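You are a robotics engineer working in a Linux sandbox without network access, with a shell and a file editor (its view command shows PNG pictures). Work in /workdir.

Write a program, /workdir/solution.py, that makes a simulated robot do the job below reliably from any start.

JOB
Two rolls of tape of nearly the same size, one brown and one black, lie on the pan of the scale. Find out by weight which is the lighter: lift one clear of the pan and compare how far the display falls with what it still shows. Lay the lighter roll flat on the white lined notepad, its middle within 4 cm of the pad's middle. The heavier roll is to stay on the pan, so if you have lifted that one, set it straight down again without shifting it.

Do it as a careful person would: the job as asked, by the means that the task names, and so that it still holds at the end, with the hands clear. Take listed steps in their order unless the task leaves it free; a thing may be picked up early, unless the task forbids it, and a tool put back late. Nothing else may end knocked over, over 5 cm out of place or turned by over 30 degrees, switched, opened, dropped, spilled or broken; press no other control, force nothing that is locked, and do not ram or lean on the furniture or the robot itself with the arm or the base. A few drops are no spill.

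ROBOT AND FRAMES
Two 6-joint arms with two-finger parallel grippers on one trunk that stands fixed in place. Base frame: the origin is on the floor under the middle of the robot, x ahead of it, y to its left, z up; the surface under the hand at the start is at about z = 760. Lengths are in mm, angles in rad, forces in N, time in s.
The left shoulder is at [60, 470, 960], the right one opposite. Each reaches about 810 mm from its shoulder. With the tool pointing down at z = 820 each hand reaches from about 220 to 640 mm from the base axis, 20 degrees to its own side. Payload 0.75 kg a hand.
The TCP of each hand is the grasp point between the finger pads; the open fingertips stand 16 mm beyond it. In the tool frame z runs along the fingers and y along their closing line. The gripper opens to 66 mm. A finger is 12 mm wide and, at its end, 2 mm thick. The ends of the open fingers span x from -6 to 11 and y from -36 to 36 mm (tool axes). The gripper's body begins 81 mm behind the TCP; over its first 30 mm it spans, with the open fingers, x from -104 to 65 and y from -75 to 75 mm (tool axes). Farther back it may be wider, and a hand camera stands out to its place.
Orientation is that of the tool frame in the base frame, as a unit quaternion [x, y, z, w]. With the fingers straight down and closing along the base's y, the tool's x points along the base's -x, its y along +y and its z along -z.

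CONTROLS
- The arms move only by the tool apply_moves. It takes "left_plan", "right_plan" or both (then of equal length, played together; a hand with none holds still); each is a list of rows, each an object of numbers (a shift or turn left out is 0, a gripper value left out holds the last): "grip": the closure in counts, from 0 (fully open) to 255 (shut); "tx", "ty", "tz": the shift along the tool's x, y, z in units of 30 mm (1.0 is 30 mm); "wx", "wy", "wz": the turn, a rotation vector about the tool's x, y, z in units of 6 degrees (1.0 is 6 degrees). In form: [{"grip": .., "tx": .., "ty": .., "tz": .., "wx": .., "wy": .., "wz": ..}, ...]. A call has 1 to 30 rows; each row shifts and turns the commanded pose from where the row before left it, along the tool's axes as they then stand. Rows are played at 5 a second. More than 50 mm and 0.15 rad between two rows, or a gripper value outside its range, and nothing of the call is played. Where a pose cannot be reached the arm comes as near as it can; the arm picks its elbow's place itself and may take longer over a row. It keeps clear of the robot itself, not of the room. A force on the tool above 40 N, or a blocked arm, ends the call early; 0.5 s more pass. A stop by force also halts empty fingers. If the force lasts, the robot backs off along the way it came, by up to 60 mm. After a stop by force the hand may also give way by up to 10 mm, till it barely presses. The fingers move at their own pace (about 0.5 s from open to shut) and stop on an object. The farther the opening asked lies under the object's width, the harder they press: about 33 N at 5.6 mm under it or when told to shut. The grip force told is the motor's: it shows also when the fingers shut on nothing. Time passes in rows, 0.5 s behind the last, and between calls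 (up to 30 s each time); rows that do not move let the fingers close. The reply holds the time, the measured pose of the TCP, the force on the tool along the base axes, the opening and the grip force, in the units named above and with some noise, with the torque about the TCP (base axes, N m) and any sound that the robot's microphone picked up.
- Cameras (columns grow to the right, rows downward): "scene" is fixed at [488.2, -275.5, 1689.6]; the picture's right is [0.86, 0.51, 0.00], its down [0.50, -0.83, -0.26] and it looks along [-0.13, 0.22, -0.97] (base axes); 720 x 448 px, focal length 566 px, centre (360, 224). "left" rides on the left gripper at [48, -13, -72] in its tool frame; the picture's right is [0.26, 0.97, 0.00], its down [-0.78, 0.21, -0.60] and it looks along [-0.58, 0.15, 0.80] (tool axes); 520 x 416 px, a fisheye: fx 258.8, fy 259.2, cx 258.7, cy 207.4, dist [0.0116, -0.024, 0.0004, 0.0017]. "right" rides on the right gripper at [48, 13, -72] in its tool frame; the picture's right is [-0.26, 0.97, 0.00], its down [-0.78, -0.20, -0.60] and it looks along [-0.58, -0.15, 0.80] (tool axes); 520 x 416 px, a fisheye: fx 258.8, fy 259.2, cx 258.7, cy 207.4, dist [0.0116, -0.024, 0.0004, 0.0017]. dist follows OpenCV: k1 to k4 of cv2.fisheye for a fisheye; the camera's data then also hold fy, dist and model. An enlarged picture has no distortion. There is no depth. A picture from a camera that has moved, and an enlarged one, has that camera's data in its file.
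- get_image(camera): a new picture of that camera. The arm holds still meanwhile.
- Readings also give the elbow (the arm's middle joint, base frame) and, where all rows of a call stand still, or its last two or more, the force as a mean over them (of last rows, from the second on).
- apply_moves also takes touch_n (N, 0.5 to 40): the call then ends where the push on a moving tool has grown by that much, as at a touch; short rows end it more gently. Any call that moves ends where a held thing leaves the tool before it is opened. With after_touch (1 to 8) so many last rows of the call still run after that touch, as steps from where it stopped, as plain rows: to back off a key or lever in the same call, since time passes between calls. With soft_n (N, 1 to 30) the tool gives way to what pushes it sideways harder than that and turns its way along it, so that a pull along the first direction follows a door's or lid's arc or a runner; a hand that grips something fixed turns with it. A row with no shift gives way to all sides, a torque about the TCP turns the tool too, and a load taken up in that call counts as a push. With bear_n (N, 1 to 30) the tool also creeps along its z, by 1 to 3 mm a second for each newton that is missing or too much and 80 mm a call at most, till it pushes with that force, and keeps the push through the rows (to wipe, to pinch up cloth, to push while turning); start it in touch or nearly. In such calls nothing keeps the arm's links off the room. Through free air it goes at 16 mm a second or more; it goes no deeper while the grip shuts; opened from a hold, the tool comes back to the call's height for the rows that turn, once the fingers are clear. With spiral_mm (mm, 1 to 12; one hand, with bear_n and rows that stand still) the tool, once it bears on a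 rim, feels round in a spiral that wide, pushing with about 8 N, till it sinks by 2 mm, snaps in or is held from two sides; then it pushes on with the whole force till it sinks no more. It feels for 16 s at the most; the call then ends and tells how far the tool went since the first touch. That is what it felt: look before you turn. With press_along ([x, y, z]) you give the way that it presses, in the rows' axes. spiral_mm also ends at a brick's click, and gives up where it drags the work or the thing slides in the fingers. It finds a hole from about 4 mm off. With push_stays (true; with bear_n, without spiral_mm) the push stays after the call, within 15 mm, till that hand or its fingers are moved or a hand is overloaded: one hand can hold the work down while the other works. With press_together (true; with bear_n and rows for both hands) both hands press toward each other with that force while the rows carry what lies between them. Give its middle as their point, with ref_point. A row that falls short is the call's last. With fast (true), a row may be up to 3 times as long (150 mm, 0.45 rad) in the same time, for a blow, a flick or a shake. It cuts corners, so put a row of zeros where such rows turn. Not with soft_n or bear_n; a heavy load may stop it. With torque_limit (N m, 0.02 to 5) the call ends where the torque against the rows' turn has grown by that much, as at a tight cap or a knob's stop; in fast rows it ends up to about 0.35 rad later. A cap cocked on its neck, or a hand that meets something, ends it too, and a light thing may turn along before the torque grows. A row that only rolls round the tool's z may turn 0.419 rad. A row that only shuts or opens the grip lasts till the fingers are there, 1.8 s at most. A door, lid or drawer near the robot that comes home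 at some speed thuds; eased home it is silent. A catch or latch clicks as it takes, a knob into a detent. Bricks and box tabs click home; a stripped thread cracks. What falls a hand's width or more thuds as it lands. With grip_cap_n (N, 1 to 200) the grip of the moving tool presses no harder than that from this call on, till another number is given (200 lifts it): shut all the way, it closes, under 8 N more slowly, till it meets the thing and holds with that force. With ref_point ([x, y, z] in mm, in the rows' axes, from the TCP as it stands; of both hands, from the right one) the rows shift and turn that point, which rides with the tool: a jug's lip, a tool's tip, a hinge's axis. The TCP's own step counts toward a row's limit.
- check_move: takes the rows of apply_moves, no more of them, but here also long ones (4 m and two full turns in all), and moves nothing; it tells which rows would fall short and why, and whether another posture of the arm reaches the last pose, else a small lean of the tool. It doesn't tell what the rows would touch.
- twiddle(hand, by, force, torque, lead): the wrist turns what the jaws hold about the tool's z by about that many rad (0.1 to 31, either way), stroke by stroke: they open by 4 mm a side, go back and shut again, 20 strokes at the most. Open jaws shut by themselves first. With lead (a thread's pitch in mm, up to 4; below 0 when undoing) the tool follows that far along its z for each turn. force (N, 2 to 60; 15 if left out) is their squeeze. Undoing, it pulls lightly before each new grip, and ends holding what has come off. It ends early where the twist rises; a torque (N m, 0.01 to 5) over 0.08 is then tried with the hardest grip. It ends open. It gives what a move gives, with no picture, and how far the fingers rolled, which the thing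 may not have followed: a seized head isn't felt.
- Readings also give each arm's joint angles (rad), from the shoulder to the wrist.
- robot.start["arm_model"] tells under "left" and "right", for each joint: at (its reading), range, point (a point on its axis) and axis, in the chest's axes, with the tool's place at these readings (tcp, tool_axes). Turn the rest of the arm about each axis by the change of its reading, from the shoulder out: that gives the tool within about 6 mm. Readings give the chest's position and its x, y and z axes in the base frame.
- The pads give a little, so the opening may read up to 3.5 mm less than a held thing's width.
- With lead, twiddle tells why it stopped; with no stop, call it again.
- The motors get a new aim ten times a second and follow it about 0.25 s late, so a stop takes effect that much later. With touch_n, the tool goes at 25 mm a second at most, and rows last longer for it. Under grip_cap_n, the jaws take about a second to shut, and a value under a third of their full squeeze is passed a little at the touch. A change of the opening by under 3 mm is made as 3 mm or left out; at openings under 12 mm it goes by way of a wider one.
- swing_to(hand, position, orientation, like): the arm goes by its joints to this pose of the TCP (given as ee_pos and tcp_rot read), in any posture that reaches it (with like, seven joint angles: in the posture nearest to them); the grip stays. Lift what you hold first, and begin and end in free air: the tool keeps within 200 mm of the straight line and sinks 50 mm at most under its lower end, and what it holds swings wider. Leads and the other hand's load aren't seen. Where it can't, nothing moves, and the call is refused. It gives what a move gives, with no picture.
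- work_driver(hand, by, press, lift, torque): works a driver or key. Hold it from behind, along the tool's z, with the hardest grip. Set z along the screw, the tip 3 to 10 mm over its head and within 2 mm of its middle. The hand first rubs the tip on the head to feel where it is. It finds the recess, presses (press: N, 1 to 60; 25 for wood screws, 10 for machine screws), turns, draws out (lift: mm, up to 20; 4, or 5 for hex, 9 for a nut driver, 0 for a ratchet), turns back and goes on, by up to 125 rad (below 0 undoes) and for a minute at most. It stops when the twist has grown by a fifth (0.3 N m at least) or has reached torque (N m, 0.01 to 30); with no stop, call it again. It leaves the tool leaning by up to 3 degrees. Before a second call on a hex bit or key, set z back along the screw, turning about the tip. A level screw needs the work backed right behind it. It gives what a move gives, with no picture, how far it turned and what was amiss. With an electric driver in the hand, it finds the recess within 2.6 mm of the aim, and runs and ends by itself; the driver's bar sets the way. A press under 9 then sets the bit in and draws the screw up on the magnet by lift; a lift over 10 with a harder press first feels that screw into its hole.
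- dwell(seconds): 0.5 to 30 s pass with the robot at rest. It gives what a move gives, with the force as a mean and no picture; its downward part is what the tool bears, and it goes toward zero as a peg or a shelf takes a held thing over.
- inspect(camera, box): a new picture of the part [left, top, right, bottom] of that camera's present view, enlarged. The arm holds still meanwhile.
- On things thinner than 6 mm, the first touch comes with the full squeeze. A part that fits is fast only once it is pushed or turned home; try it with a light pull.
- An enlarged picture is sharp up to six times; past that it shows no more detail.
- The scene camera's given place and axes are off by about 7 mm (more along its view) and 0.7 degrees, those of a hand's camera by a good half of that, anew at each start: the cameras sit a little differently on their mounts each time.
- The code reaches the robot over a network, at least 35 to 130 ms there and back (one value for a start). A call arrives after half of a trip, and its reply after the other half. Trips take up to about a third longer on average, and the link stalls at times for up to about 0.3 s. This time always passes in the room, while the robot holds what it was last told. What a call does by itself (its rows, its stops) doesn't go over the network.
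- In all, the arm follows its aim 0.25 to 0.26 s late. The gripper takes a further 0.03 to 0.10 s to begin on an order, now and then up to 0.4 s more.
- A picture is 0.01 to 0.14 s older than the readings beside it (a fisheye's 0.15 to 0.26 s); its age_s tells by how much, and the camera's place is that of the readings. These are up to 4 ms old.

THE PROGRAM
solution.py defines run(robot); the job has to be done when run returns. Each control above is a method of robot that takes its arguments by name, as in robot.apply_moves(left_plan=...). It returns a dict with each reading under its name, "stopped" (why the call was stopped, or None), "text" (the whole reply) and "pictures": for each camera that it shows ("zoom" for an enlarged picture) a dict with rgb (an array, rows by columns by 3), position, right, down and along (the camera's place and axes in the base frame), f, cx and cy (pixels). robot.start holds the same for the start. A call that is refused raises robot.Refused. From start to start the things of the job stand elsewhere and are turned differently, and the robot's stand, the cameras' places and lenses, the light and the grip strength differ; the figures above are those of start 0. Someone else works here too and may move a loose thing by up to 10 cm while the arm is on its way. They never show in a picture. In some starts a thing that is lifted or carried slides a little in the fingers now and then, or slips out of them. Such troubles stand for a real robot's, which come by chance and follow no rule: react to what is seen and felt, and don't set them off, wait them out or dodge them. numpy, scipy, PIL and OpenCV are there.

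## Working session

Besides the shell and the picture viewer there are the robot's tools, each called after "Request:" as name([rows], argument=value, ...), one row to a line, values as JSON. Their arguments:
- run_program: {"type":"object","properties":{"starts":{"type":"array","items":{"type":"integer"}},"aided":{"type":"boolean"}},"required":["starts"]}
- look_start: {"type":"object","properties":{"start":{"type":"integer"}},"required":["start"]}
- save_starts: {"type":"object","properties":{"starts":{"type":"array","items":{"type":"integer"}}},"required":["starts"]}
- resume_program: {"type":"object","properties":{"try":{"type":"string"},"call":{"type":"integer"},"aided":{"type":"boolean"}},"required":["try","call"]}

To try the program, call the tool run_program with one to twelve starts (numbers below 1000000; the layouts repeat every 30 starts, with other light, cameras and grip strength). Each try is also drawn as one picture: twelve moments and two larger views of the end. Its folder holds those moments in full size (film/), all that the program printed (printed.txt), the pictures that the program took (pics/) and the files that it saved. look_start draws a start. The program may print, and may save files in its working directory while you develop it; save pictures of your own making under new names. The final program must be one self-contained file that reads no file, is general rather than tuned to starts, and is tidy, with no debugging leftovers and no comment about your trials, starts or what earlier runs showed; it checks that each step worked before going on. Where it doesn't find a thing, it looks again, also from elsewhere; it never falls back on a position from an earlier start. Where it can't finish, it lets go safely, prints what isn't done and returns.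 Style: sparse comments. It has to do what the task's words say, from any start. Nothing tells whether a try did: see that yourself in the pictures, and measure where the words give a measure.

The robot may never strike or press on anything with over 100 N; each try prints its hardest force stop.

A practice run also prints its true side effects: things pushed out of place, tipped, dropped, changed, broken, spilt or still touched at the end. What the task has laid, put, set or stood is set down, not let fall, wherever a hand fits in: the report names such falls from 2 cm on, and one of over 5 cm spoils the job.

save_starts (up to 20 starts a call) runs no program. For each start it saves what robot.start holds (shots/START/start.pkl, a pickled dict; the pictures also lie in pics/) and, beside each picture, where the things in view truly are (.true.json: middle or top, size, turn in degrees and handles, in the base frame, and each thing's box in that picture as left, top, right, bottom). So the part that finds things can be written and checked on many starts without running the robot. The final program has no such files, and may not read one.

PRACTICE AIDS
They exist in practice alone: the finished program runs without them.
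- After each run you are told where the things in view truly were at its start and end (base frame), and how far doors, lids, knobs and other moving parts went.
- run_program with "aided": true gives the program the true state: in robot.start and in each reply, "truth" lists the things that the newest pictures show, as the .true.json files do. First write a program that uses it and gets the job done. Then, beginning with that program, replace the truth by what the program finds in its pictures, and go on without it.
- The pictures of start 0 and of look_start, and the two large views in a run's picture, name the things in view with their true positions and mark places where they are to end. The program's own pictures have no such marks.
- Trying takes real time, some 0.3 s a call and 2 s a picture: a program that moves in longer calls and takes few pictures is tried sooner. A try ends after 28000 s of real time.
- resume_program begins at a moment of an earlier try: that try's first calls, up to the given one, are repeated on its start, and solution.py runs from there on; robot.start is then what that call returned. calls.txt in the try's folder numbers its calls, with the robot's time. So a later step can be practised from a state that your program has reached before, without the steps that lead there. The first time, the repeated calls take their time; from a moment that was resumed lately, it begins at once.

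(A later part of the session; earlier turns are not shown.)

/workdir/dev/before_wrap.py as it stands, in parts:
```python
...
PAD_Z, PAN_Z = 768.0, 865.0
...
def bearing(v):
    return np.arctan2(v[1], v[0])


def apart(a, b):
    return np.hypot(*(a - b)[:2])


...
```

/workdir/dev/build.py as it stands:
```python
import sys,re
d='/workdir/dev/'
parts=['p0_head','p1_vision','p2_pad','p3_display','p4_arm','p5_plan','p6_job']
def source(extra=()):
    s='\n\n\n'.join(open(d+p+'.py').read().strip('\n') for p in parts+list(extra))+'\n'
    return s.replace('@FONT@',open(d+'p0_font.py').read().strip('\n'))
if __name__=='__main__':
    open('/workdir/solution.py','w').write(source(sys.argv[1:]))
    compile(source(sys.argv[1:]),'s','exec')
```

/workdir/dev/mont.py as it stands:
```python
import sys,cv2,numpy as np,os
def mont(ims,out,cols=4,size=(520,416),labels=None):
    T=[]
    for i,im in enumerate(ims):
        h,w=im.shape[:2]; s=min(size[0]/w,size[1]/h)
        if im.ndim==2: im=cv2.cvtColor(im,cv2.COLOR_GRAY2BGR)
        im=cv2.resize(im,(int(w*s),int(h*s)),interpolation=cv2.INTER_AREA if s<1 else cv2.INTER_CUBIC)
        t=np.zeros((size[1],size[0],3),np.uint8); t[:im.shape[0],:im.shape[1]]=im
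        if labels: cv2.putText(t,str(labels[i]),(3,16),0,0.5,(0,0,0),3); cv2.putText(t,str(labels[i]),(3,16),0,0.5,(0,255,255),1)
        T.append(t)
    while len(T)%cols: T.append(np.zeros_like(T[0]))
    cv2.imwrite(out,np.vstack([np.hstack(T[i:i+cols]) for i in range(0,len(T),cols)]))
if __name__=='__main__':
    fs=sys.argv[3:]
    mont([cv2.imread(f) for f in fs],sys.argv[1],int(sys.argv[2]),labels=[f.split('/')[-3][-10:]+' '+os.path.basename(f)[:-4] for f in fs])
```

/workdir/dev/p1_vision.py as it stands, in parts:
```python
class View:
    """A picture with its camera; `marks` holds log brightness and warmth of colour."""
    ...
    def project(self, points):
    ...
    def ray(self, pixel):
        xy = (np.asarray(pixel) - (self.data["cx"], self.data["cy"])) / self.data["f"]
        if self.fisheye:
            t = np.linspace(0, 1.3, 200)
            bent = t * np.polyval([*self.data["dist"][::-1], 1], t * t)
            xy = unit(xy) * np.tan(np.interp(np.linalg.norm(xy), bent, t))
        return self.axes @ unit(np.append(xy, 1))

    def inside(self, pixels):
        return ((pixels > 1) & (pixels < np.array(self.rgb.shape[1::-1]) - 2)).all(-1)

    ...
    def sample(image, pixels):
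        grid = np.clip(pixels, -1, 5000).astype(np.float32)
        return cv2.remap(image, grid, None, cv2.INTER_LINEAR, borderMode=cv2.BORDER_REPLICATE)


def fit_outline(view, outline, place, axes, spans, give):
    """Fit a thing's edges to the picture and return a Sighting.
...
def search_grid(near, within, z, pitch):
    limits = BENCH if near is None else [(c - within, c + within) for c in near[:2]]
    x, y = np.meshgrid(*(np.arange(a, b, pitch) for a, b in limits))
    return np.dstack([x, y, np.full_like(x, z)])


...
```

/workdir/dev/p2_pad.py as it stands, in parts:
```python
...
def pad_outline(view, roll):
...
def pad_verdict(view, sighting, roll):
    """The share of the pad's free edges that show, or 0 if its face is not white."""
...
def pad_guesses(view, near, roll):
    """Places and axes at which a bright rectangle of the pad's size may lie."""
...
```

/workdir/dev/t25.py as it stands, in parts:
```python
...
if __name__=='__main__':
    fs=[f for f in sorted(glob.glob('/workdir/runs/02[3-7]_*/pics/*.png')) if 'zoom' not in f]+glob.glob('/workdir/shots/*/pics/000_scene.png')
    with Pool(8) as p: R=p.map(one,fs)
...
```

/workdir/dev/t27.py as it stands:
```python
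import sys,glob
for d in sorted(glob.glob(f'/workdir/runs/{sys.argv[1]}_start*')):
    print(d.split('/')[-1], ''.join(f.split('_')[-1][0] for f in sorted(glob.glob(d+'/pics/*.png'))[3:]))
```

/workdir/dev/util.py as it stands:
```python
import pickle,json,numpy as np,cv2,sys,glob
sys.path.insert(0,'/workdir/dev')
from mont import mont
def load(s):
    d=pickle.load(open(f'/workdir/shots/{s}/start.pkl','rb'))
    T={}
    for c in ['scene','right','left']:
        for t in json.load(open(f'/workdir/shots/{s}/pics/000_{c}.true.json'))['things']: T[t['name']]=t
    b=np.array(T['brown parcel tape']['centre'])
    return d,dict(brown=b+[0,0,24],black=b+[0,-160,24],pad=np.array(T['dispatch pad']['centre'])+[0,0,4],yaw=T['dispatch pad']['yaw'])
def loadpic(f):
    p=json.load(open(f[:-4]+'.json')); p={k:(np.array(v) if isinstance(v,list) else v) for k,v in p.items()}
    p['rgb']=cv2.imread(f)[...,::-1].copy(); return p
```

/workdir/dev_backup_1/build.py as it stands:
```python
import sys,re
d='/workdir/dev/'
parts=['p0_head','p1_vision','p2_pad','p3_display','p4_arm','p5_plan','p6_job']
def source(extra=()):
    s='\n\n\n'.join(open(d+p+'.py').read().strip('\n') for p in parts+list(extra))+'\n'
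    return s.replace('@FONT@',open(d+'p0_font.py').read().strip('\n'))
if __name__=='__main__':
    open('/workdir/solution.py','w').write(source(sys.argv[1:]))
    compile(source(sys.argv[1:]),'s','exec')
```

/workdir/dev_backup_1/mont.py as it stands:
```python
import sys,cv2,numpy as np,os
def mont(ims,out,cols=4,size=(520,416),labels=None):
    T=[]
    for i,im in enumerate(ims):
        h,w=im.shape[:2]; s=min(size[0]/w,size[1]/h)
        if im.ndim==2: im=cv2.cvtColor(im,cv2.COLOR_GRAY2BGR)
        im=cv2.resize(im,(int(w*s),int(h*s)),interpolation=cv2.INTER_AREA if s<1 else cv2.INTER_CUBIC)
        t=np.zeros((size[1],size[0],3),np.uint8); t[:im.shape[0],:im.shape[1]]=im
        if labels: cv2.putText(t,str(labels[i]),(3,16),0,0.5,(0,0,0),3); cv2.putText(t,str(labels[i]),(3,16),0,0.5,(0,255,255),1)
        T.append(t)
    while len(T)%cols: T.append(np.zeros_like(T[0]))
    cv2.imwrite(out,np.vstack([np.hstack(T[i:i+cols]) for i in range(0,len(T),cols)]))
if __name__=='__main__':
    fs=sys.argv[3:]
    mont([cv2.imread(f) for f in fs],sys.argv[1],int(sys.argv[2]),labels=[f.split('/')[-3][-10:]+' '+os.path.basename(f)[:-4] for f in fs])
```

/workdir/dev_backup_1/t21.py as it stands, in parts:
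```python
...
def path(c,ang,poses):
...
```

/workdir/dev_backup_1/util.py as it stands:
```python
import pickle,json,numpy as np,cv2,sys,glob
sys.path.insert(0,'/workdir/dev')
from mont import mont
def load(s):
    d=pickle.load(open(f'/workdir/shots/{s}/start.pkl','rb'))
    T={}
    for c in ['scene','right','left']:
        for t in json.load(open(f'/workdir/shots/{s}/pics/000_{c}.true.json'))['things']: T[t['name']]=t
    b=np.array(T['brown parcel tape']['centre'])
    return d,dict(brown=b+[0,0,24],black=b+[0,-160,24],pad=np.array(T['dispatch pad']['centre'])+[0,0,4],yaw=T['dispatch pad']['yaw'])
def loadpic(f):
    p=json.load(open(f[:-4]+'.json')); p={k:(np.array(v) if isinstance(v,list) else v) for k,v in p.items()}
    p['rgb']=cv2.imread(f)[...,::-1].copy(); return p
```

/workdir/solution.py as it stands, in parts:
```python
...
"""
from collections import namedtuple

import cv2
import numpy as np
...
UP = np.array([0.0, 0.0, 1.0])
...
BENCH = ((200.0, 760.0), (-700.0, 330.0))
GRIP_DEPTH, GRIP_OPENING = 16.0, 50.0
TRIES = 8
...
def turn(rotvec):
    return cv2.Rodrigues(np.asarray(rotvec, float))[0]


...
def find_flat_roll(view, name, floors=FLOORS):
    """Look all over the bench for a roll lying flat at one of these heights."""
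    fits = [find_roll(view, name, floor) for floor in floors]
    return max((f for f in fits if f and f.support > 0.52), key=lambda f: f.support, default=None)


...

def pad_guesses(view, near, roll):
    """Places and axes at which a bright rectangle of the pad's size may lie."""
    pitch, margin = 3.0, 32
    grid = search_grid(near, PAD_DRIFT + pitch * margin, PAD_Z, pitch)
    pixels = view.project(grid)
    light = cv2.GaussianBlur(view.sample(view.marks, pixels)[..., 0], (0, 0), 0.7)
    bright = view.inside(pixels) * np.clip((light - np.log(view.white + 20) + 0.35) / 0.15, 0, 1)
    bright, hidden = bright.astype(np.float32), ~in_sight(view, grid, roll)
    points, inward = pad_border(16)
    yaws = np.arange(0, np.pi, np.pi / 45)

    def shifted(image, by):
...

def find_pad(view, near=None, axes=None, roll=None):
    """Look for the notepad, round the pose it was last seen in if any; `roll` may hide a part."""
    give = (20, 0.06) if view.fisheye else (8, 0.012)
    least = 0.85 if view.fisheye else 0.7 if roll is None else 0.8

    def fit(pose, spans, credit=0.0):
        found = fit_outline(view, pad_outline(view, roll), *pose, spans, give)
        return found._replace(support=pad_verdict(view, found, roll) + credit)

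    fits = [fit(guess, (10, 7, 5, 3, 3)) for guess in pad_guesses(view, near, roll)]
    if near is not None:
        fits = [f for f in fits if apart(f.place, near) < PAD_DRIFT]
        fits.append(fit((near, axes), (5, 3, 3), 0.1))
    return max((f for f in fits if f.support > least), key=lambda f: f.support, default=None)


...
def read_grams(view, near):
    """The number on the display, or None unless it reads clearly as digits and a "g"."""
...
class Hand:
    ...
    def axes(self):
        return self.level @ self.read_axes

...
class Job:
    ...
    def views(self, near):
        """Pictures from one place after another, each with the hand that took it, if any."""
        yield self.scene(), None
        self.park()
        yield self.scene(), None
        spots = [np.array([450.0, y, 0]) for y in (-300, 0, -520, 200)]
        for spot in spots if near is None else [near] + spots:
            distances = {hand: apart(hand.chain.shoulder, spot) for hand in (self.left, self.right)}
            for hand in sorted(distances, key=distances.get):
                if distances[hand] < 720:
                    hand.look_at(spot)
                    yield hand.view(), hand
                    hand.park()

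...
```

Request:
run_program(starts=[2030,2031,2032,2033,2034,2035,2036,2037,2038,2039])

```text
start 2030: the program ran to its end; ended at 97 s after 76 calls; force stops 0; side effects: none; picture: runs/033_start2030/film.png
truly, at the start (base frame, mm): brown parcel tape middle [490.0, -377.0, 889.0], turned -90.0 degrees; dispatch pad middle [326.0, -98.0, 764.0], turned -113.0 degrees; black divider board middle [472.0, 397.0, 835.0], turned -111.0 degrees; yellow parcel tape middle [336.0, 434.0, 784.0], turned -90.0 degrees; parcel scale tare button middle [346.0, -517.0, 824.0], slid to -0.0 (shut 0.0, open 2.0); mat grip pack middle [469.0, 435.0, 776.0], turned -93.0 degrees; duct tape middle [490.0, -537.0, 889.0], turned -90.0 degrees; white ballpoint pen middle [382.0, 491.0, 766.0], turned -93.0 degrees; mat grip pack middle [471.0, 390.0, 776.0], turned -93.0 degrees; parcel scale middle [490.0, -457.0, 970.0], turned -90.0 degrees; black grip box middle [497.0, 367.0, 797.0], turned -93.0 degrees; mat grip pack middle [461.0, 346.0, 776.0], turned -93.0 degrees; amber parcel tape middle [318.0, 329.0, 782.0], turned -90.0 degrees; white ballpoint pen middle [532.0, 473.0, 766.0], turned -91.0 degrees; mat grip pack middle [463.0, 301.0, 776.0], turned -93.0 degrees; mat grip pack middle [459.0, 301.0, 768.0], turned -93.0 degrees
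truly, at the end (base frame, mm): brown parcel tape middle [330.0, -103.0, 792.0], turned -53.0 degrees; dispatch pad middle [327.0, -96.0, 764.0], turned -113.0 degrees; parcel scale tare button middle [346.0, -517.0, 824.0], slid to -0.0 (shut 0.0, open 2.0); duct tape middle [490.0, -537.0, 889.0], turned -90.0 degrees; parcel scale middle [490.0, -457.0, 970.0], turned -90.0 degrees
truly, parts that move: parcel scale tare button slides from 0 (shut) to 2 (open) mm: -0 at the start, -0 to -0 on the way, -0 at the end; stapler arm turns from 0 (shut) to 9 (open) degrees: -0 at the start, -0 to -0 on the way, -0 at the end
The brown roll weighs 200 g, the black one 240 g.
The brown roll lies 7 mm from the notepad's middle.
The black roll lies on the pan.

start 2031: the program ran to its end; ended at 92 s after 63 calls; force stops 0; side effects: none; picture: runs/033_start2031/film.png
truly, at the start (base frame, mm): brown parcel tape middle [490.0, -112.0, 889.0], turned -90.0 degrees; dispatch pad middle [323.0, 54.0, 764.0], turned -75.0 degrees; parcel scale tare button middle [346.0, -252.0, 824.0], slid to -0.0 (shut 0.0, open 2.0); duct tape middle [490.0, -272.0, 889.0], turned -90.0 degrees; parcel scale middle [490.0, -192.0, 970.0], turned -90.0 degrees; amber parcel tape middle [318.0, 329.0, 782.0], turned -90.0 degrees; shipping label middle [505.0, 115.0, 761.0], its own corners [[464.0, 52.0, 761.0], [540.0, 48.0, 761.0], [546.0, 178.0, 761.0], [470.0, 182.0, 761.0]], 100% lying open; mat grip pack middle [463.0, 301.0, 776.0], turned -93.0 degrees; mat grip pack middle [461.0, 346.0, 776.0], turned -93.0 degrees; black divider board middle [472.0, 397.0, 835.0], turned -111.0 degrees; mat grip pack middle [469.0, 345.0, 768.0], turned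 -93.0 degrees
truly, at the end (base frame, mm): brown parcel tape middle [312.0, 48.0, 792.0], turned -66.0 degrees; dispatch pad middle [324.0, 55.0, 764.0], turned -76.0 degrees; yellow parcel tape middle [336.0, 434.0, 784.0], turned -90.0 degrees; white ballpoint pen middle [382.0, 491.0, 766.0], turned -93.0 degrees; black divider board middle [472.0, 397.0, 835.0], turned -111.0 degrees; amber parcel tape middle [318.0, 329.0, 782.0], turned -90.0 degrees; mat grip pack middle [471.0, 390.0, 776.0], turned -93.0 degrees; duct tape middle [490.0, -272.0, 889.0], turned -90.0 degrees; parcel scale tare button middle [346.0, -252.0, 824.0], slid to -0.0 (shut 0.0, open 2.0); mat grip pack middle [461.0, 346.0, 776.0], turned -93.0 degrees; black grip box middle [497.0, 367.0, 797.0], turned -93.0 degrees; mat grip pack middle [469.0, 345.0, 768.0], turned -93.0 degrees; mat grip pack middle [463.0, 301.0, 776.0], turned -93.0 degrees
truly, parts that move: parcel scale tare button slides from 0 (shut) to 2 (open) mm: -0 at the start, -0 to -0 on the way, -0 at the end; top drawer unit drawer slides from 0 (shut) to 455 (open) mm: 0 at the start, 0 to 0 on the way, 0 at the end
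The brown roll weighs 200 g, the black one 240 g.
The brown roll lies 14 mm from the notepad's middle.
The black roll lies on the pan.

start 2032: the program ran to its end; ended at 61 s after 49 calls; force stops 0; side effects: none; picture: runs/033_start2032/film.png
truly, at the start (base frame, mm): brown parcel tape middle [490.0, -64.0, 889.0], turned -90.0 degrees; dispatch pad middle [360.0, 146.0, 764.0], turned -90.0 degrees; amber parcel tape middle [318.0, 329.0, 782.0], turned -90.0 degrees; mat grip pack middle [463.0, 301.0, 776.0], turned -93.0 degrees; black divider board middle [472.0, 397.0, 835.0], turned -112.0 degrees; shipping label middle [505.0, 115.0, 761.0], its own corners [[464.0, 52.0, 761.0], [540.0, 48.0, 761.0], [546.0, 178.0, 761.0], [470.0, 182.0, 761.0]], 100% lying open; mat grip pack middle [461.0, 346.0, 776.0], turned -93.0 degrees; mat grip pack middle [469.0, 345.0, 768.0], turned -93.0 degrees; yellow parcel tape middle [336.0, 434.0, 784.0], turned -90.0 degrees; black grip box middle [497.0, 367.0, 797.0], turned -93.0 degrees; mat grip pack middle [471.0, 390.0, 776.0], turned -93.0 degrees; orange crayon marker middle [559.0, 356.0, 774.0], turned 177.0 degrees; parcel scale middle [490.0, -144.0, 970.0], turned -90.0 degrees; parcel scale tare button middle [346.0, -204.0, 824.0], slid to -0.0 (shut 0.0, open 2.0)
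truly, at the end (base frame, mm): brown parcel tape middle [361.0, 152.0, 792.0], turned -57.0 degrees; dispatch pad middle [360.0, 146.0, 764.0], turned -90.0 degrees; yellow parcel tape middle [336.0, 434.0, 784.0], turned -90.0 degrees; black divider board middle [472.0, 397.0, 835.0], turned -112.0 degrees; amber parcel tape middle [318.0, 329.0, 782.0], turned -90.0 degrees; mat grip pack middle [471.0, 390.0, 776.0], turned -93.0 degrees; mat grip pack middle [467.0, 390.0, 768.0], turned -93.0 degrees; mat grip pack middle [461.0, 346.0, 776.0], turned -93.0 degrees; black grip box middle [497.0, 367.0, 797.0], turned -93.0 degrees; mat grip pack middle [469.0, 345.0, 768.0], turned -93.0 degrees; mat grip pack middle [463.0, 301.0, 776.0], turned -93.0 degrees; duct tape middle [490.0, -224.0, 889.0], turned -90.0 degrees; parcel scale tare button middle [346.0, -204.0, 824.0], slid to -0.0 (shut 0.0, open 2.0)
truly, parts that move: parcel scale tare button slides from 0 (shut) to 2 (open) mm: -0 at the start, -0 to -0 on the way, -0 at the end
The brown roll weighs 200 g, the black one 240 g.
The brown roll lies 8 mm from the notepad's middle.
The black roll lies on the pan.

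start 2033: the program ran to its end; ended at 72 s after 55 calls; force stops 0; side effects: none; picture: runs/033_start2033/film.png
truly, at the start (base frame, mm): brown parcel tape middle [540.0, -76.0, 889.0], turned -90.0 degrees; dispatch pad middle [410.0, 134.0, 764.0], turned -90.0 degrees; amber parcel tape middle [368.0, 329.0, 782.0], turned -90.0 degrees; shipping label middle [555.0, 115.0, 761.0], its own corners [[514.0, 52.0, 761.0], [590.0, 48.0, 761.0], [596.0, 178.0, 761.0], [520.0, 182.0, 761.0]], 100% lying open; parcel scale tare button middle [396.0, -216.0, 824.0], slid to -0.0 (shut 0.0, open 2.0); mat grip pack middle [513.0, 301.0, 776.0], turned -93.0 degrees; mat grip pack middle [511.0, 346.0, 776.0], turned -93.0 degrees; yellow parcel tape middle [386.0, 434.0, 784.0], turned -90.0 degrees; black divider board middle [522.0, 397.0, 835.0], turned -111.0 degrees; parcel scale middle [540.0, -156.0, 970.0], turned -90.0 degrees
truly, at the end (base frame, mm): brown parcel tape middle [405.0, 138.0, 792.0], turned -65.0 degrees; dispatch pad middle [410.0, 134.0, 764.0], turned -90.0 degrees; yellow parcel tape middle [386.0, 434.0, 784.0], turned -90.0 degrees; black divider board middle [522.0, 397.0, 835.0], turned -111.0 degrees; amber parcel tape middle [368.0, 329.0, 782.0], turned -90.0 degrees; mat grip pack middle [521.0, 390.0, 776.0], turned -93.0 degrees; mat grip pack middle [517.0, 390.0, 768.0], turned -93.0 degrees; mat grip pack middle [511.0, 346.0, 776.0], turned -93.0 degrees; black grip box middle [547.0, 367.0, 797.0], turned -93.0 degrees; parcel scale tare button middle [396.0, -216.0, 824.0], slid to -0.0 (shut 0.0, open 2.0); mat grip pack middle [519.0, 345.0, 768.0], turned -93.0 degrees
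truly, parts that move: parcel scale tare button slides from 0 (shut) to 2 (open) mm: -0 at the start, -0 to -0 on the way, -0 at the end; top drawer unit drawer slides from 0 (shut) to 455 (open) mm: 0 at the start, 0 to 0 on the way, 0 at the end
The brown roll weighs 200 g, the black one 240 g.
The brown roll lies 8 mm from the notepad's middle.
The black roll lies on the pan.

start 2034: the program ran to its end; ended at 67 s after 50 calls; force stops 0; side effects: none; picture: runs/033_start2034/film.png
truly, at the start (base frame, mm): brown parcel tape middle [440.0, -158.0, 889.0], turned -90.0 degrees; dispatch pad middle [256.0, 60.0, 764.0], turned -170.0 degrees; duct tape middle [440.0, -318.0, 889.0], turned -90.0 degrees; parcel scale middle [440.0, -238.0, 970.0], turned -90.0 degrees; parcel scale tare button middle [296.0, -298.0, 824.0], slid to -0.0 (shut 0.0, open 2.0); shipping label middle [455.0, 115.0, 761.0], its own corners [[414.0, 52.0, 761.0], [490.0, 48.0, 761.0], [496.0, 178.0, 761.0], [420.0, 182.0, 761.0]], 100% lying open; amber parcel tape middle [268.0, 329.0, 782.0], turned -90.0 degrees; mat grip pack middle [413.0, 301.0, 776.0], turned -93.0 degrees; mat grip pack middle [411.0, 346.0, 776.0], turned -93.0 degrees; black divider board middle [422.0, 397.0, 835.0], turned -112.0 degrees; mat grip pack middle [419.0, 345.0, 768.0], turned -93.0 degrees; black grip box middle [447.0, 367.0, 797.0], turned -93.0 degrees; mat grip pack middle [421.0, 390.0, 776.0], turned -93.0 degrees; yellow parcel tape middle [286.0, 434.0, 784.0], turned -90.0 degrees; mat grip pack middle [417.0, 390.0, 768.0], turned -93.0 degrees
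truly, at the end (base frame, mm): brown parcel tape middle [256.0, 61.0, 792.0], turned -30.0 degrees; dispatch pad middle [256.0, 60.0, 764.0], turned -170.0 degrees; yellow parcel tape middle [286.0, 434.0, 784.0], turned -90.0 degrees; white ballpoint pen middle [333.0, 491.0, 766.0], turned -93.0 degrees; black divider board middle [422.0, 397.0, 835.0], turned -112.0 degrees; duct tape middle [440.0, -318.0, 889.0], turned -90.0 degrees; parcel scale tare button middle [296.0, -298.0, 824.0], slid to -0.0 (shut 0.0, open 2.0); mat grip pack middle [421.0, 390.0, 776.0], turned -93.0 degrees; amber parcel tape middle [268.0, 329.0, 782.0], turned -90.0 degrees; mat grip pack middle [417.0, 390.0, 768.0], turned -93.0 degrees; black grip box middle [447.0, 367.0, 797.0], turned -93.0 degrees; mat grip pack middle [411.0, 346.0, 776.0], turned -93.0 degrees; mat grip pack middle [419.0, 345.0, 768.0], turned -93.0 degrees; mat grip pack middle [413.0, 301.0, 776.0], turned -93.0 degrees; orange crayon marker middle [509.0, 356.0, 774.0], turned 177.0 degrees; small white box middle [577.0, 443.0, 774.0], turned -94.0 degrees
truly, parts that move: parcel scale tare button slides from 0 (shut) to 2 (open) mm: -0 at the start, -0 to -0 on the way, -0 at the end
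The brown roll weighs 200 g, the black one 240 g.
The brown roll lies 1 mm from the notepad's middle.
The black roll lies on the pan.

start 2035: the program ran to its end; ended at 61 s after 47 calls; force stops 0; side effects: none; picture: runs/033_start2035/film.png
truly, at the start (base frame, mm): brown parcel tape middle [490.0, -292.0, 889.0], turned -90.0 degrees; dispatch pad middle [367.0, 56.0, 764.0], turned 108.0 degrees; duct tape middle [490.0, -452.0, 889.0], turned -90.0 degrees; parcel scale tare button middle [346.0, -432.0, 824.0], slid to -0.0 (shut 0.0, open 2.0); parcel scale middle [490.0, -372.0, 970.0], turned -90.0 degrees; shipping label middle [505.0, 115.0, 761.0], its own corners [[464.0, 52.0, 761.0], [540.0, 48.0, 761.0], [546.0, 178.0, 761.0], [470.0, 182.0, 761.0]], 100% lying open; amber parcel tape middle [318.0, 329.0, 782.0], turned -90.0 degrees
truly, at the end (base frame, mm): brown parcel tape middle [359.0, 51.0, 792.0], turned -63.0 degrees; dispatch pad middle [367.0, 56.0, 764.0], turned 108.0 degrees; parcel scale tare button middle [346.0, -432.0, 824.0], slid to -0.0 (shut 0.0, open 2.0); duct tape middle [490.0, -452.0, 889.0], turned -90.0 degrees; parcel scale middle [490.0, -372.0, 970.0], turned -90.0 degrees; black grip box middle [497.0, 367.0, 797.0], turned -93.0 degrees
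truly, parts that move: parcel scale tare button slides from 0 (shut) to 2 (open) mm: -0 at the start, -0 to -0 on the way, -0 at the end
The brown roll weighs 200 g, the black one 240 g.
The brown roll lies 9 mm from the notepad's middle.
The black roll lies on the pan.

start 2036: the program ran to its end; ended at 57 s after 49 calls; force stops 0; side effects: none; picture: runs/033_start2036/film.png
truly, at the start (base frame, mm): brown parcel tape middle [490.0, -298.0, 889.0], turned -90.0 degrees; dispatch pad middle [414.0, -87.0, 764.0], turned -78.0 degrees; parcel scale tare button middle [346.0, -438.0, 824.0], slid to -0.0 (shut 0.0, open 2.0); duct tape middle [490.0, -458.0, 889.0], turned -90.0 degrees; shipping label middle [505.0, 115.0, 761.0], its own corners [[464.0, 52.0, 761.0], [540.0, 48.0, 761.0], [546.0, 178.0, 761.0], [470.0, 182.0, 761.0]], 100% lying open; parcel scale middle [490.0, -378.0, 970.0], turned -90.0 degrees; amber parcel tape middle [318.0, 329.0, 782.0], turned -90.0 degrees; mat grip pack middle [463.0, 301.0, 776.0], turned -93.0 degrees
truly, at the end (base frame, mm): brown parcel tape middle [410.0, -90.0, 792.0], turned -67.0 degrees; dispatch pad middle [414.0, -87.0, 764.0], turned -78.0 degrees; parcel scale tare button middle [346.0, -438.0, 824.0], slid to -0.0 (shut 0.0, open 2.0); duct tape middle [490.0, -458.0, 889.0], turned -90.0 degrees; yellow parcel tape middle [336.0, 434.0, 784.0], turned -90.0 degrees; black divider board middle [472.0, 397.0, 835.0], turned -112.0 degrees; parcel scale middle [490.0, -378.0, 970.0], turned -90.0 degrees; amber parcel tape middle [318.0, 329.0, 782.0], turned -90.0 degrees; mat grip pack middle [471.0, 390.0, 776.0], turned -93.0 degrees; mat grip pack middle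 [467.0, 390.0, 768.0], turned -93.0 degrees; mat grip pack middle [461.0, 346.0, 776.0], turned -93.0 degrees; black grip box middle [497.0, 367.0, 797.0], turned -93.0 degrees; mat grip pack middle [469.0, 345.0, 768.0], turned -93.0 degrees; mat grip pack middle [463.0, 301.0, 776.0], turned -93.0 degrees
truly, parts that move: parcel scale tare button slides from 0 (shut) to 2 (open) mm: -0 at the start, -0 to -0 on the way, -0 at the end
The brown roll weighs 200 g, the black one 240 g.
The brown roll lies 5 mm from the notepad's middle.
The black roll lies on the pan.

start 2037: the program ran to its end; ended at 76 s after 65 calls; force stops 0; side effects: none; picture: runs/033_start2037/film.png
truly, at the start (base frame, mm): brown parcel tape middle [490.0, -53.0, 889.0], turned -90.0 degrees; dispatch pad middle [360.0, 157.0, 764.0], turned -90.0 degrees; amber parcel tape middle [318.0, 329.0, 782.0], turned -90.0 degrees; black divider board middle [472.0, 397.0, 835.0], turned -112.0 degrees; mat grip pack middle [463.0, 301.0, 776.0], turned -93.0 degrees; mat grip pack middle [461.0, 346.0, 776.0], turned -93.0 degrees; mat grip pack middle [469.0, 345.0, 768.0], turned -93.0 degrees; yellow parcel tape middle [336.0, 434.0, 784.0], turned -90.0 degrees; black grip box middle [497.0, 367.0, 797.0], turned -93.0 degrees; mat grip pack middle [471.0, 390.0, 776.0], turned -93.0 degrees; shipping label middle [505.0, 115.0, 761.0], its own corners [[464.0, 52.0, 761.0], [540.0, 48.0, 761.0], [546.0, 178.0, 761.0], [470.0, 182.0, 761.0]], 100% lying open; orange crayon marker middle [559.0, 356.0, 774.0], turned 177.0 degrees
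truly, at the end (base frame, mm): brown parcel tape middle [359.0, 163.0, 792.0], turned -33.0 degrees; dispatch pad middle [360.0, 157.0, 764.0], turned -90.0 degrees; yellow parcel tape middle [336.0, 434.0, 784.0], turned -90.0 degrees; black divider board middle [472.0, 397.0, 835.0], turned -112.0 degrees; amber parcel tape middle [318.0, 329.0, 782.0], turned -90.0 degrees; mat grip pack middle [471.0, 390.0, 776.0], turned -93.0 degrees; mat grip pack middle [467.0, 390.0, 768.0], turned -93.0 degrees; mat grip pack middle [461.0, 346.0, 776.0], turned -93.0 degrees; black grip box middle [497.0, 367.0, 797.0], turned -93.0 degrees; mat grip pack middle [469.0, 345.0, 768.0], turned -93.0 degrees; mat grip pack middle [463.0, 301.0, 776.0], turned -93.0 degrees
truly, parts that move: parcel scale tare button slides from 0 (shut) to 2 (open) mm: -0 at the start, -0 to -0 on the way, -0 at the end; top drawer unit drawer slides from 0 (shut) to 455 (open) mm: 0 at the start, 0 to 0 on the way, 0 at the end
The brown roll weighs 200 g, the black one 240 g.
The brown roll lies 4 mm from the notepad's middle.
The black roll lies on the pan.

start 2038: the program ran to its end; ended at 67 s after 49 calls; force stops 0; side effects: none; picture: runs/033_start2038/film.png
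truly, at the start (base frame, mm): brown parcel tape middle [440.0, -127.0, 889.0], turned -90.0 degrees; dispatch pad middle [314.0, 55.0, 764.0], turned 91.0 degrees; duct tape middle [440.0, -287.0, 889.0], turned -90.0 degrees; parcel scale tare button middle [296.0, -267.0, 824.0], slid to -0.0 (shut 0.0, open 2.0); parcel scale middle [440.0, -207.0, 970.0], turned -90.0 degrees; amber parcel tape middle [268.0, 329.0, 782.0], turned -90.0 degrees; shipping label middle [455.0, 115.0, 761.0], its own corners [[414.0, 52.0, 761.0], [490.0, 48.0, 761.0], [496.0, 178.0, 761.0], [420.0, 182.0, 761.0]], 100% lying open; mat grip pack middle [413.0, 301.0, 776.0], turned -93.0 degrees; black divider board middle [422.0, 397.0, 835.0], turned -112.0 degrees; mat grip pack middle [411.0, 346.0, 776.0], turned -93.0 degrees; black grip box middle [447.0, 367.0, 797.0], turned -93.0 degrees; yellow parcel tape middle [286.0, 434.0, 784.0], turned -90.0 degrees; mat grip pack middle [421.0, 390.0, 776.0], turned -93.0 degrees; mat grip pack middle [417.0, 390.0, 768.0], turned -93.0 degrees; orange crayon marker middle [509.0, 356.0, 774.0], turned 177.0 degrees
truly, at the end (base frame, mm): brown parcel tape middle [315.0, 54.0, 792.0], turned -60.0 degrees; dispatch pad middle [314.0, 55.0, 764.0], turned 91.0 degrees; yellow parcel tape middle [286.0, 434.0, 784.0], turned -90.0 degrees; white ballpoint pen middle [333.0, 491.0, 766.0], turned -93.0 degrees; black divider board middle [422.0, 397.0, 835.0], turned -112.0 degrees; duct tape middle [440.0, -287.0, 889.0], turned -90.0 degrees; mat grip pack middle [421.0, 390.0, 776.0], turned -93.0 degrees; amber parcel tape middle [268.0, 329.0, 782.0], turned -90.0 degrees; black grip box middle [447.0, 367.0, 797.0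], turned -93.0 degrees; parcel scale tare button middle [296.0, -267.0, 824.0], slid to -0.0 (shut 0.0, open 2.0); mat grip pack middle [411.0, 346.0, 776.0], turned -93.0 degrees; mat grip pack middle [419.0, 345.0, 768.0], turned -93.0 degrees; mat grip pack middle [413.0, 301.0, 776.0], turned -93.0 degrees; orange crayon marker middle [509.0, 356.0, 774.0], turned 177.0 degrees; small white box middle [577.0, 443.0, 774.0], turned -94.0 degrees; grey doormat middle [519.0, 806.0, 775.0], its own corners [[134.0, 1101.0, 730.0], [130.0, 583.0, 731.0], [913.0, 526.0, 778.0], [929.0, 1011.0, 778.0]], 100% lying open
truly, parts that move: parcel scale tare button slides from 0 (shut) to 2 (open) mm: -0 at the start, -0 to -0 on the way, -0 at the end; top drawer unit drawer slides from 0 (shut) to 455 (open) mm: 0 at the start, 0 to 0 on the way, 0 at the end
The brown roll weighs 200 g, the black one 240 g.
The brown roll lies 3 mm from the notepad's middle.
The black roll lies on the pan.

start 2039: the program ran to its end; ended at 76 s after 54 calls; force stops 0; side effects: none; picture: runs/033_start2039/film.png
truly, at the start (base frame, mm): brown parcel tape middle [440.0, -338.0, 889.0], turned -90.0 degrees; dispatch pad middle [327.0, -24.0, 764.0], turned 12.0 degrees; black divider board middle [422.0, 347.0, 835.0], turned -112.0 degrees; mat grip pack middle [420.0, 384.0, 776.0], turned -93.0 degrees; white ballpoint pen middle [333.0, 441.0, 766.0], turned -93.0 degrees; mat grip pack middle [416.0, 385.0, 768.0], turned -93.0 degrees; yellow parcel tape middle [286.0, 384.0, 784.0], turned -90.0 degrees; white ballpoint pen middle [483.0, 422.0, 766.0], turned -91.0 degrees; mat grip pack middle [421.0, 340.0, 776.0], turned -93.0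 degrees; mat grip pack middle [417.0, 340.0, 768.0], turned -93.0 degrees; black grip box middle [447.0, 317.0, 797.0], turned -93.0 degrees; mat grip pack middle [411.0, 296.0, 776.0], turned -93.0 degrees; mat grip pack middle [419.0, 295.0, 768.0], turned -93.0 degrees; small white box middle [577.0, 393.0, 774.0], turned -94.0 degrees; orange crayon marker middle [509.0, 306.0, 774.0], turned 177.0 degrees; mat grip pack middle [413.0, 251.0, 776.0], turned -93.0 degrees
truly, at the end (base frame, mm): brown parcel tape middle [313.0, -23.0, 792.0], turned -21.0 degrees; dispatch pad middle [327.0, -23.0, 764.0], turned 12.0 degrees; duct tape middle [440.0, -498.0, 889.0], turned -90.0 degrees; parcel scale tare button middle [296.0, -478.0, 824.0], slid to -0.0 (shut 0.0, open 2.0); parcel scale middle [440.0, -418.0, 970.0], turned -90.0 degrees; white ballpoint pen middle [333.0, 441.0, 766.0], turned -93.0 degrees; yellow parcel tape middle [286.0, 384.0, 784.0], turned -90.0 degrees; black divider board middle [422.0, 347.0, 835.0], turned -112.0 degrees; mat grip pack middle [421.0, 340.0, 776.0], turned -93.0 degrees; amber parcel tape middle [268.0, 279.0, 782.0], turned -90.0 degrees; black grip box middle [447.0, 317.0, 797.0], turned -93.0 degrees; mat grip pack middle [411.0, 296.0, 776.0], turned -93.0 degrees; grey doormat middle [519.0, 756.0, 775.0], its own corners [[134.0, 1051.0, 730.0], [130.0, 533.0, 731.0], [913.0, 476.0, 778.0], [929.0, 961.0, 778.0]], 100% lying open; grey doormat middle [527.0, 752.0, 770.0], its own corners [[141.0, 1048.0, 729.0], [135.0, 530.0, 729.0], [919.0, 475.0, 773.0], [937.0, 960.0, 773.0]], 100% lying open; mat grip pack middle [419.0, 295.0, 768.0], turned -93.0 degrees
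truly, parts that move: parcel scale tare button slides from 0 (shut) to 2 (open) mm: -0 at the start, -0 to -0 on the way, -0 at the end; top drawer unit drawer slides from 0 (shut) to 455 (open) mm: 0 at the start, 0 to 0 on the way, 0 at the end
The brown roll weighs 200 g, the black one 240 g.
The brown roll lies 11 mm from the notepad's middle.
The black roll lies on the pan.
```

```bash
cd /workdir && python3 dev/t27.py 032 | grep -E "2023|2027"; python3 dev/t27.py 033 | grep -E "2030|2031|2037"; cat > dev/t28.py <<'E'
import sys; sys.path.insert(0,'/workdir/dev')
import build; exec(build.source())
from util import *
np.set_printoptions(precision=1,suppress=True,linewidth=200)
true=np.array([410,87,768.]); ims=[]
for f in sorted(glob.glob('/workdir/runs/032_start2027/pics/*.png'))[3:]:
    v=View(loadpic(f)); px=v.project(true)
    if not v.inside(px): print(f[-13:],'outside'); continue
    give=(20,.06) if v.fisheye else (8,.012)
    r=fit_outline(v,pad_outline(v,None),true,np.eye(3),(10,7,5,3,3),give)
    g=min(pad_guesses(v,None,None),key=lambda g:apart(g[0],true))
    print(f[-13:],'from truth',r.place,round(r.support,2),round(pad_verdict(v,r,None),2),'guess',g[0],'white',v.white)
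    x,y=px.astype(int); im=np.pad(v.data['rgb'],((100,100),(100,100),(0,0)))[y:y+200,x:x+200]; ims.append(cv2.resize(im,None,fx=2,fy=2,interpolation=cv2.INTER_CUBIC))
cv2.imwrite('/workdir/dev/a.png',np.hstack(ims[2:6])[...,::-1])
E
python3 dev/t28.py
```

```text
032_start2023 sssslzzrrzzzzsrsslsllslsss
032_start2027 ssssrlrrl
033_start2030 ssslzzrrrrrzzzzsrsssrrsrsss
033_start2031 sssssrllzzrrzzzzsrsssls
033_start2037 ssslzzrrzzzzrrzzzzsrsss
001_scene.png from truth [411.1  83.5 767.9] 0.5 0.5 guess [389.  89. 768.] white 255.0
002_scene.png from truth [411.1  83.5 767.8] 0.5 0.5 guess [389.  89. 768.] white 255.0
003_scene.png from truth [411.1  83.5 767.8] 0.5 0.5 guess [389.  86. 768.] white 255.0
007_scene.png from truth [410.9  83.5 767.8] 0.49 0.49 guess [389.  89. 768.] white 255.0
009_right.png from truth [407.   95.9 764.1] 0.34 0.0 guess [ 554. -145.  768.] white 227.0
/013_left.png from truth [412.3  88.1 768.4] 0.03 0.03 guess [341.  11. 768.] white 255.0
017_right.png from truth [407.9  93.4 766.6] 0.2 0.2 guess [452. 131. 768.] white 217.33333
021_right.png outside
/025_left.png from truth [408.4  90.1 767.8] 0.1 0.1 guess [449. 161. 768.] white 253.33333
```

View /workdir/dev/a.png

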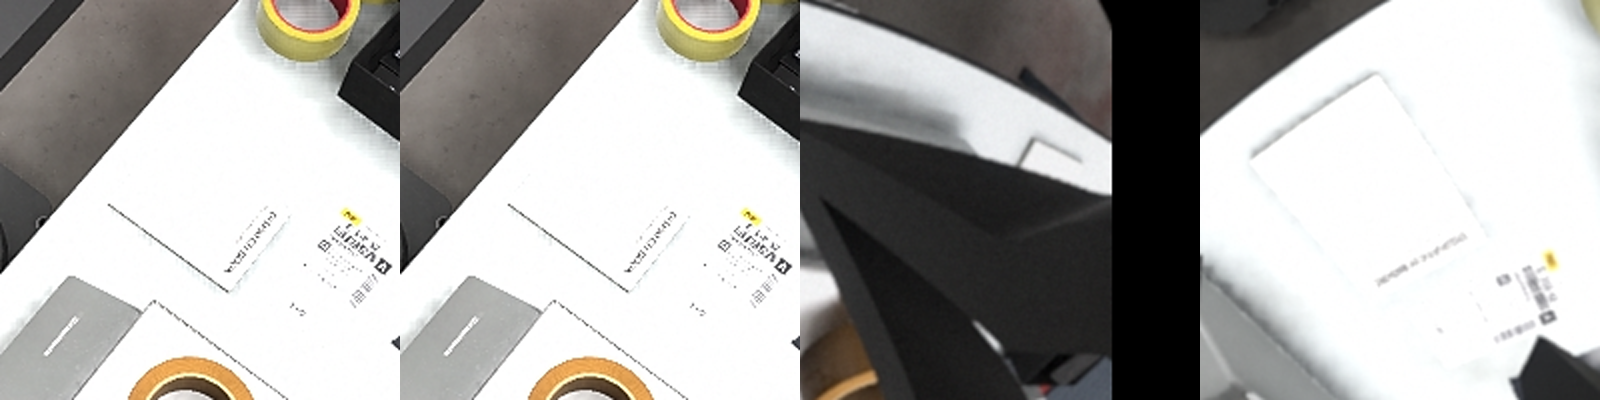

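```bash
cd /workdir && python3 - <<'E'
import cv2,numpy as np
d='runs/032_start2027/pics/'
cv2.imwrite('dev/a.png',np.hstack([cv2.imread(d+f+'.png') for f in ('013_left','017_right','025_left')]))
E
```

```text
(no output)
```

View /workdir/dev/a.png

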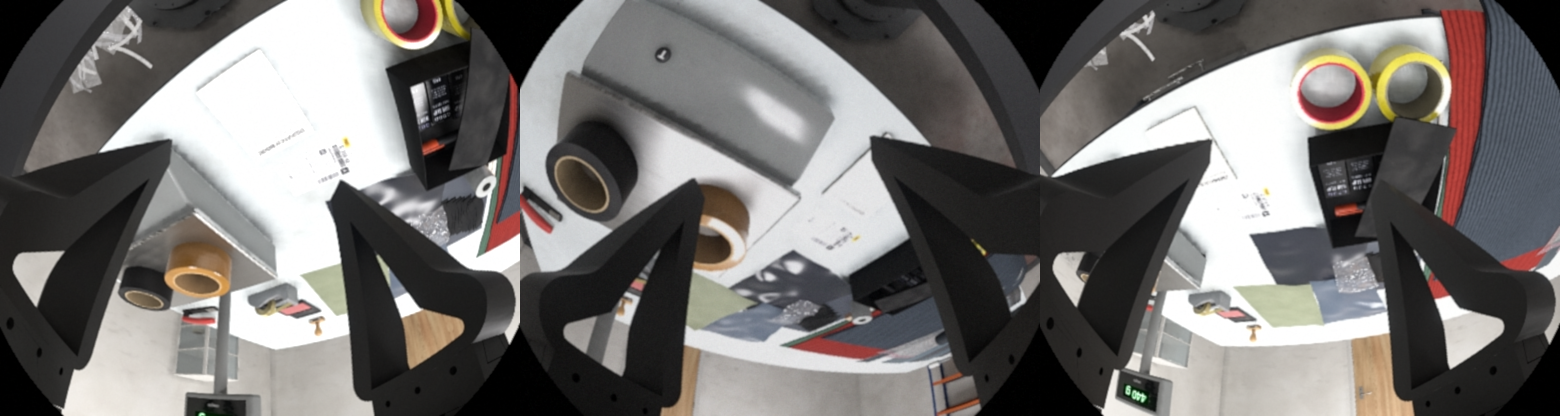

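```bash
cd /workdir && cat > dev/t29.py <<'E'
import sys; sys.path.insert(0,'/workdir/dev')
import build; exec(build.source())
from util import *
np.set_printoptions(precision=1,suppress=True,linewidth=200)
v=View(loadpic('/workdir/runs/032_start2027/pics/013_left.png'))
for px in ((197,92),(260,48),(322,135),(262,170)):
    r=v.ray(px); print(v.position+r*(768-v.position[2])/r[2],end=' ')
print()
for g in pad_guesses(v,None,None)[:12]:
    r=fit_outline(v,pad_outline(v,None),*g,(10,7,5,3,3),(20,.06))
    print(g[0][:2],round(np.degrees(bearing(g[1][:,0]))),'->',r.place,round(r.support,2),round(pad_verdict(v,r,None),2))
grid=search_grid(np.array([410,87.]),130,PAD_Z,.8)
a=v.sample(v.data['rgb'],v.project(grid)).astype(float)
s=View(loadpic('/workdir/runs/032_start2027/pics/007_scene.png'))
b=s.sample(s.data['rgb'],s.project(grid)).astype(float)
cv2.imwrite('/workdir/dev/a.png',np.clip((np.hstack([a,b])-215)*6,0,255)[...,::-1])
E
python3 dev/t29.py
```

```text
[321.5  23.4 768. ] [324.9 128.9 768. ] [482.1 128.7 768. ] [485.2  15.2 768. ] 
[545. 176.] 8 -> [544.5 176.  769.1] 0.34 0.34
[545. 188.] 176 -> [532.7 190.8 784.5] 0.58 0.58
[557. 194.] 136 -> [554.1 195.3 768.4] 0.3 0.3
[596. 182.] 20 -> [588.7 181.8 775.4] 0.51 0.51
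[362. 194.] 12 -> [363.4 195.6 776.6] 0.17 0.17
[515.  29.] 88 -> [506.4  37.2 778.1] 0.29 0.29
[512.  20.] 84 -> [502.9  20.5 777.4] 0.29 0.29
[569. 143.] 88 -> [563.3 140.5 772.1] 0.32 0.32
[563. 173.] 32 -> [562.9 170.7 770.8] 0.25 0.25
[569. 161.] 88 -> [566.8 170.1 770.6] 0.5 0.5
[341.  11.] 92 -> [334.8   4.2 764.5] 0.39 0.39
[575.  14.] 56 -> [571.2  17.  770.8] 0.32 0.32[ WARN:0@1.004] global loadsave.cpp:1063 imwrite_ Unsupported depth image for selected encoder is fallbacked to CV_8U.
```

View /workdir/dev/a.png

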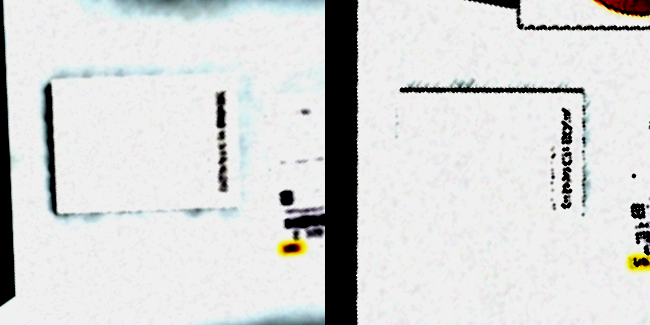

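```bash
cd /workdir && cp solution.py dev/v1_unaided.py && python3 - <<'E'
def sub(f,*pairs):
    p=f'/workdir/dev/{f}.py'; s=open(p).read()
    for a,b in pairs:
        assert s.count(a)==1,(f,a); s=s.replace(a,b)
    open(p,'w').write(s)
sub('p0_head',('from collections import namedtuple\n','from collections import namedtuple\nfrom copy import copy\n'))
sub('p2_pad',
('def pad_guesses(view, near, roll):','def pad_guesses(view, near, roll, z):'),
('PAD_DRIFT + pitch * margin, PAD_Z, pitch)','PAD_DRIFT + pitch * margin, z, pitch)'),
('def find_pad(','''def with_highlights(view):
    """A copy of the view in which faint edges between whites that nearly clip are stronger."""
    view = copy(view)
    lowest = cv2.GaussianBlur(view.data["rgb"].min(2).astype(np.float32), (0, 0), 0.7)
    view.marks = view.marks + np.multiply.outer(np.clip(lowest - 235, 0, 20), np.float32([0.006, 0]))
    return view


def find_pad('''),
('''    def fit(pose, spans, credit=0.0):
        found = fit_outline(view, pad''','''    heights = PAD_Z + np.array([-20, 0, 20] if view.fisheye else [0])
    edges = with_highlights(view) if view.fisheye else view

    def fit(pose, spans, credit=0.0):
        found = fit_outline(edges, pad'''),
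('''0.7 if roll is None else 0.8

    heights''','''0.7 if roll is None else 0.8
    heights'''),
('''for guess in pad_guesses(view, near, roll)]''','''for z in heights
            for guess in pad_guesses(edges, near, roll, z)]'''))
E
cat > dev/t30.py <<'E'
import os; os.environ['OMP_NUM_THREADS']=os.environ['OPENBLAS_NUM_THREADS']='1'
import sys,time; sys.path.insert(0,'/workdir/dev')
from util import *
import build
cv2.setNumThreads(1)
from multiprocessing import Pool
A,B={},{}
exec(open('/workdir/dev/v1_unaided.py').read(),A); exec(build.source(),B)
PAD={s:load(s)[1]['pad'] for s in range(30)}
def one(a):
    f,s,gain=a; p=loadpic(f)
    if gain:
        w=np.percentile(p['rgb'].mean(2),90); p['rgb']=np.clip(p['rgb']*(gain/w),0,255).astype(np.uint8)
    o=[]
    for M in(A,B):
        t=time.process_time(); r=M['find_pad'](M['View'](p))
        o.append(None if r is None else (round(A['apart'](r.place,PAD[s%30])),round(r.support,2)))
    return f,gain,*o,time.process_time()-t
if __name__=='__main__':
    fs={}
    for d in sorted(glob.glob('/workdir/runs/*_start*'))+glob.glob('/workdir/shots/*'):
        s=int(d.split('start')[-1].split('/')[-1])
        if os.path.exists(d+'/pics/000_left.png'): fs[s]=d+'/pics/000_left.png'
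    print(one(('/workdir/runs/032_start2027/pics/013_left.png',17,0))[2:],len(fs))
    with Pool(8) as p:
        for gain,cam in((0,'left'),(0,'right'),(268,'left')):
            R=p.map(one,[(f.replace('left',cam),s,gain) for s,f in fs.items()][::1 if cam=='left' else 2])
            for k,n in((2,'old'),(3,'new')):
                print(gain,cam,n,'right',sum(bool(r[k]) and r[k][0]<45 for r in R),'wrong',[(r[0].split('/')[3],*r[k]) for r in R if r[k] and r[k][0]>=45])
        print('time',np.mean([r[4] for r in R]))
E
timeout 560 python3 dev/t30.py
```

```text
(None, (20, np.float64(0.88)), 2.354379376) 114
0 left old right 49 wrong []
0 left new right 68 wrong [('025_start41', 46, np.float64(0.94))]
0 right old right 27 wrong [('38', 46, np.float64(0.88))]
0 right new right 29 wrong [('38', 46, np.float64(0.88))]
268 left old right 0 wrong []
268 left new right 10 wrong []
time 2.4254065073508775
```

```bash
cd /workdir && python3 - <<'E'
def sub(f,*pairs):
    p=f'/workdir/dev/{f}.py'; s=open(p).read()
    for a,b in pairs:
        assert s.count(a)==1,(f,a); s=s.replace(a,b)
    open(p,'w').write(s)
sub('p6_job',('''        spots = [np.array([450.0, y, 0]) for y in (-300, 0, -520, 200)]
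        for spot in spots if near is None else [near] + spots:
''','''        for spot in SEARCH_SPOTS if near is None else [near, *SEARCH_SPOTS]:
'''))
sub('p0_head',('GRIP_DEPTH, GRIP_OPENING','''SEARCH_SPOTS = np.array([(450, -300, 0), (450, 0, 0), (390, 150, 0), (390, -120, 0),
                         (450, -520, 0), (450, 220, 0)], float)
GRIP_DEPTH, GRIP_OPENING'''))
sub('p2_pad',('''    view.marks = view.marks + np.multiply.outer(np.clip(lowest - 235, 0, 20), np.float32([0.006, 0]))
''','''    boost = 0.006 * np.clip(lowest - 235, 0, 20)
    view.marks = view.marks + np.dstack([boost, np.zeros_like(boost)])
'''))
E
python3 dev/build.py; awk 'length>100{print FNR": "length}' solution.py
cat > dev/t31.py <<'E'
import sys; sys.path.insert(0,'/workdir/dev')
import build; exec(build.source())
from util import *
np.set_printoptions(precision=0,suppress=True,linewidth=200)
for f,s in(('runs/025_start41/pics/000_left.png',11),('shots/38/pics/000_right.png',8),('runs/032_start2027/pics/013_left.png',17)):
    v=View(loadpic(f)); r=find_pad(v); ch=turn(np.cross(r.axes[:,2],UP))
    print(f,r.place-load(s)[1]['pad'],'levelled',v.position+ch@(r.place-v.position)-load(s)[1]['pad'])
for d in('032_start2023','033_start2030','033_start2037'):
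    print(d,end=': ')
    for f in sorted(glob.glob(f'runs/{d}/pics/*.png'))[3:]:
        v=View(loadpic(f))
        if 'zoom' in f: print(read_grams(v,v.position+v.axes[:,2]*500),end=' ')
        elif 'scene' in f:
            r=find_flat_roll(v,'brown'); print(r and r.place,end=' ')
    print(); print('   ',[l.strip() for l in open(f'runs/{d}/calls.txt') if 'stop' in l.lower()])
ims=[cv2.resize(cv2.imread(f'runs/{d}/film.png')[:600],None,fx=.62,fy=.62,interpolation=cv2.INTER_AREA) for d in('032_start2023','033_start2030')]
cv2.imwrite('dev/a.png',np.hstack(ims))
E
python3 dev/t31.py
```

```text
runs/025_start41/pics/000_left.png [25. 39.  3.] levelled [27. 19.  2.]
shots/38/pics/000_right.png [-42. -17.  -7.] levelled [-15.  -7.  -0.]
runs/032_start2027/pics/013_left.png [-14. -14.   4.] levelled [-3. -6.  6.]
032_start2023: [435. -73. 910.] [435. -73. 910.] [435. -73. 910.] [435. -73. 910.] 440 440 240 240 240 240 None None None None [329. 131. 813.] [315. 150. 811.] [315. 150. 811.] [315. 150. 811.] 
    []
033_start2030: [ 496. -378.  913.] [ 496. -378.  913.] [ 496. -378.  914.] 440 440 240 240 240 240 [ 566. -381.  916.] [ 570. -377.  913.] [ 570. -377.  913.] [ 570. -377.  914.] None [ 339. -105.  812.] [ 339. -105.  812.] [ 339. -105.  812.] 
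    []
033_start2037: [486. -53. 908.] [486. -53. 908.] [486. -53. 908.] 440 440 240 240 440 440 240 240 240 240 None [357. 164. 810.] [357. 164. 810.] [357. 164. 810.] 
    []
```

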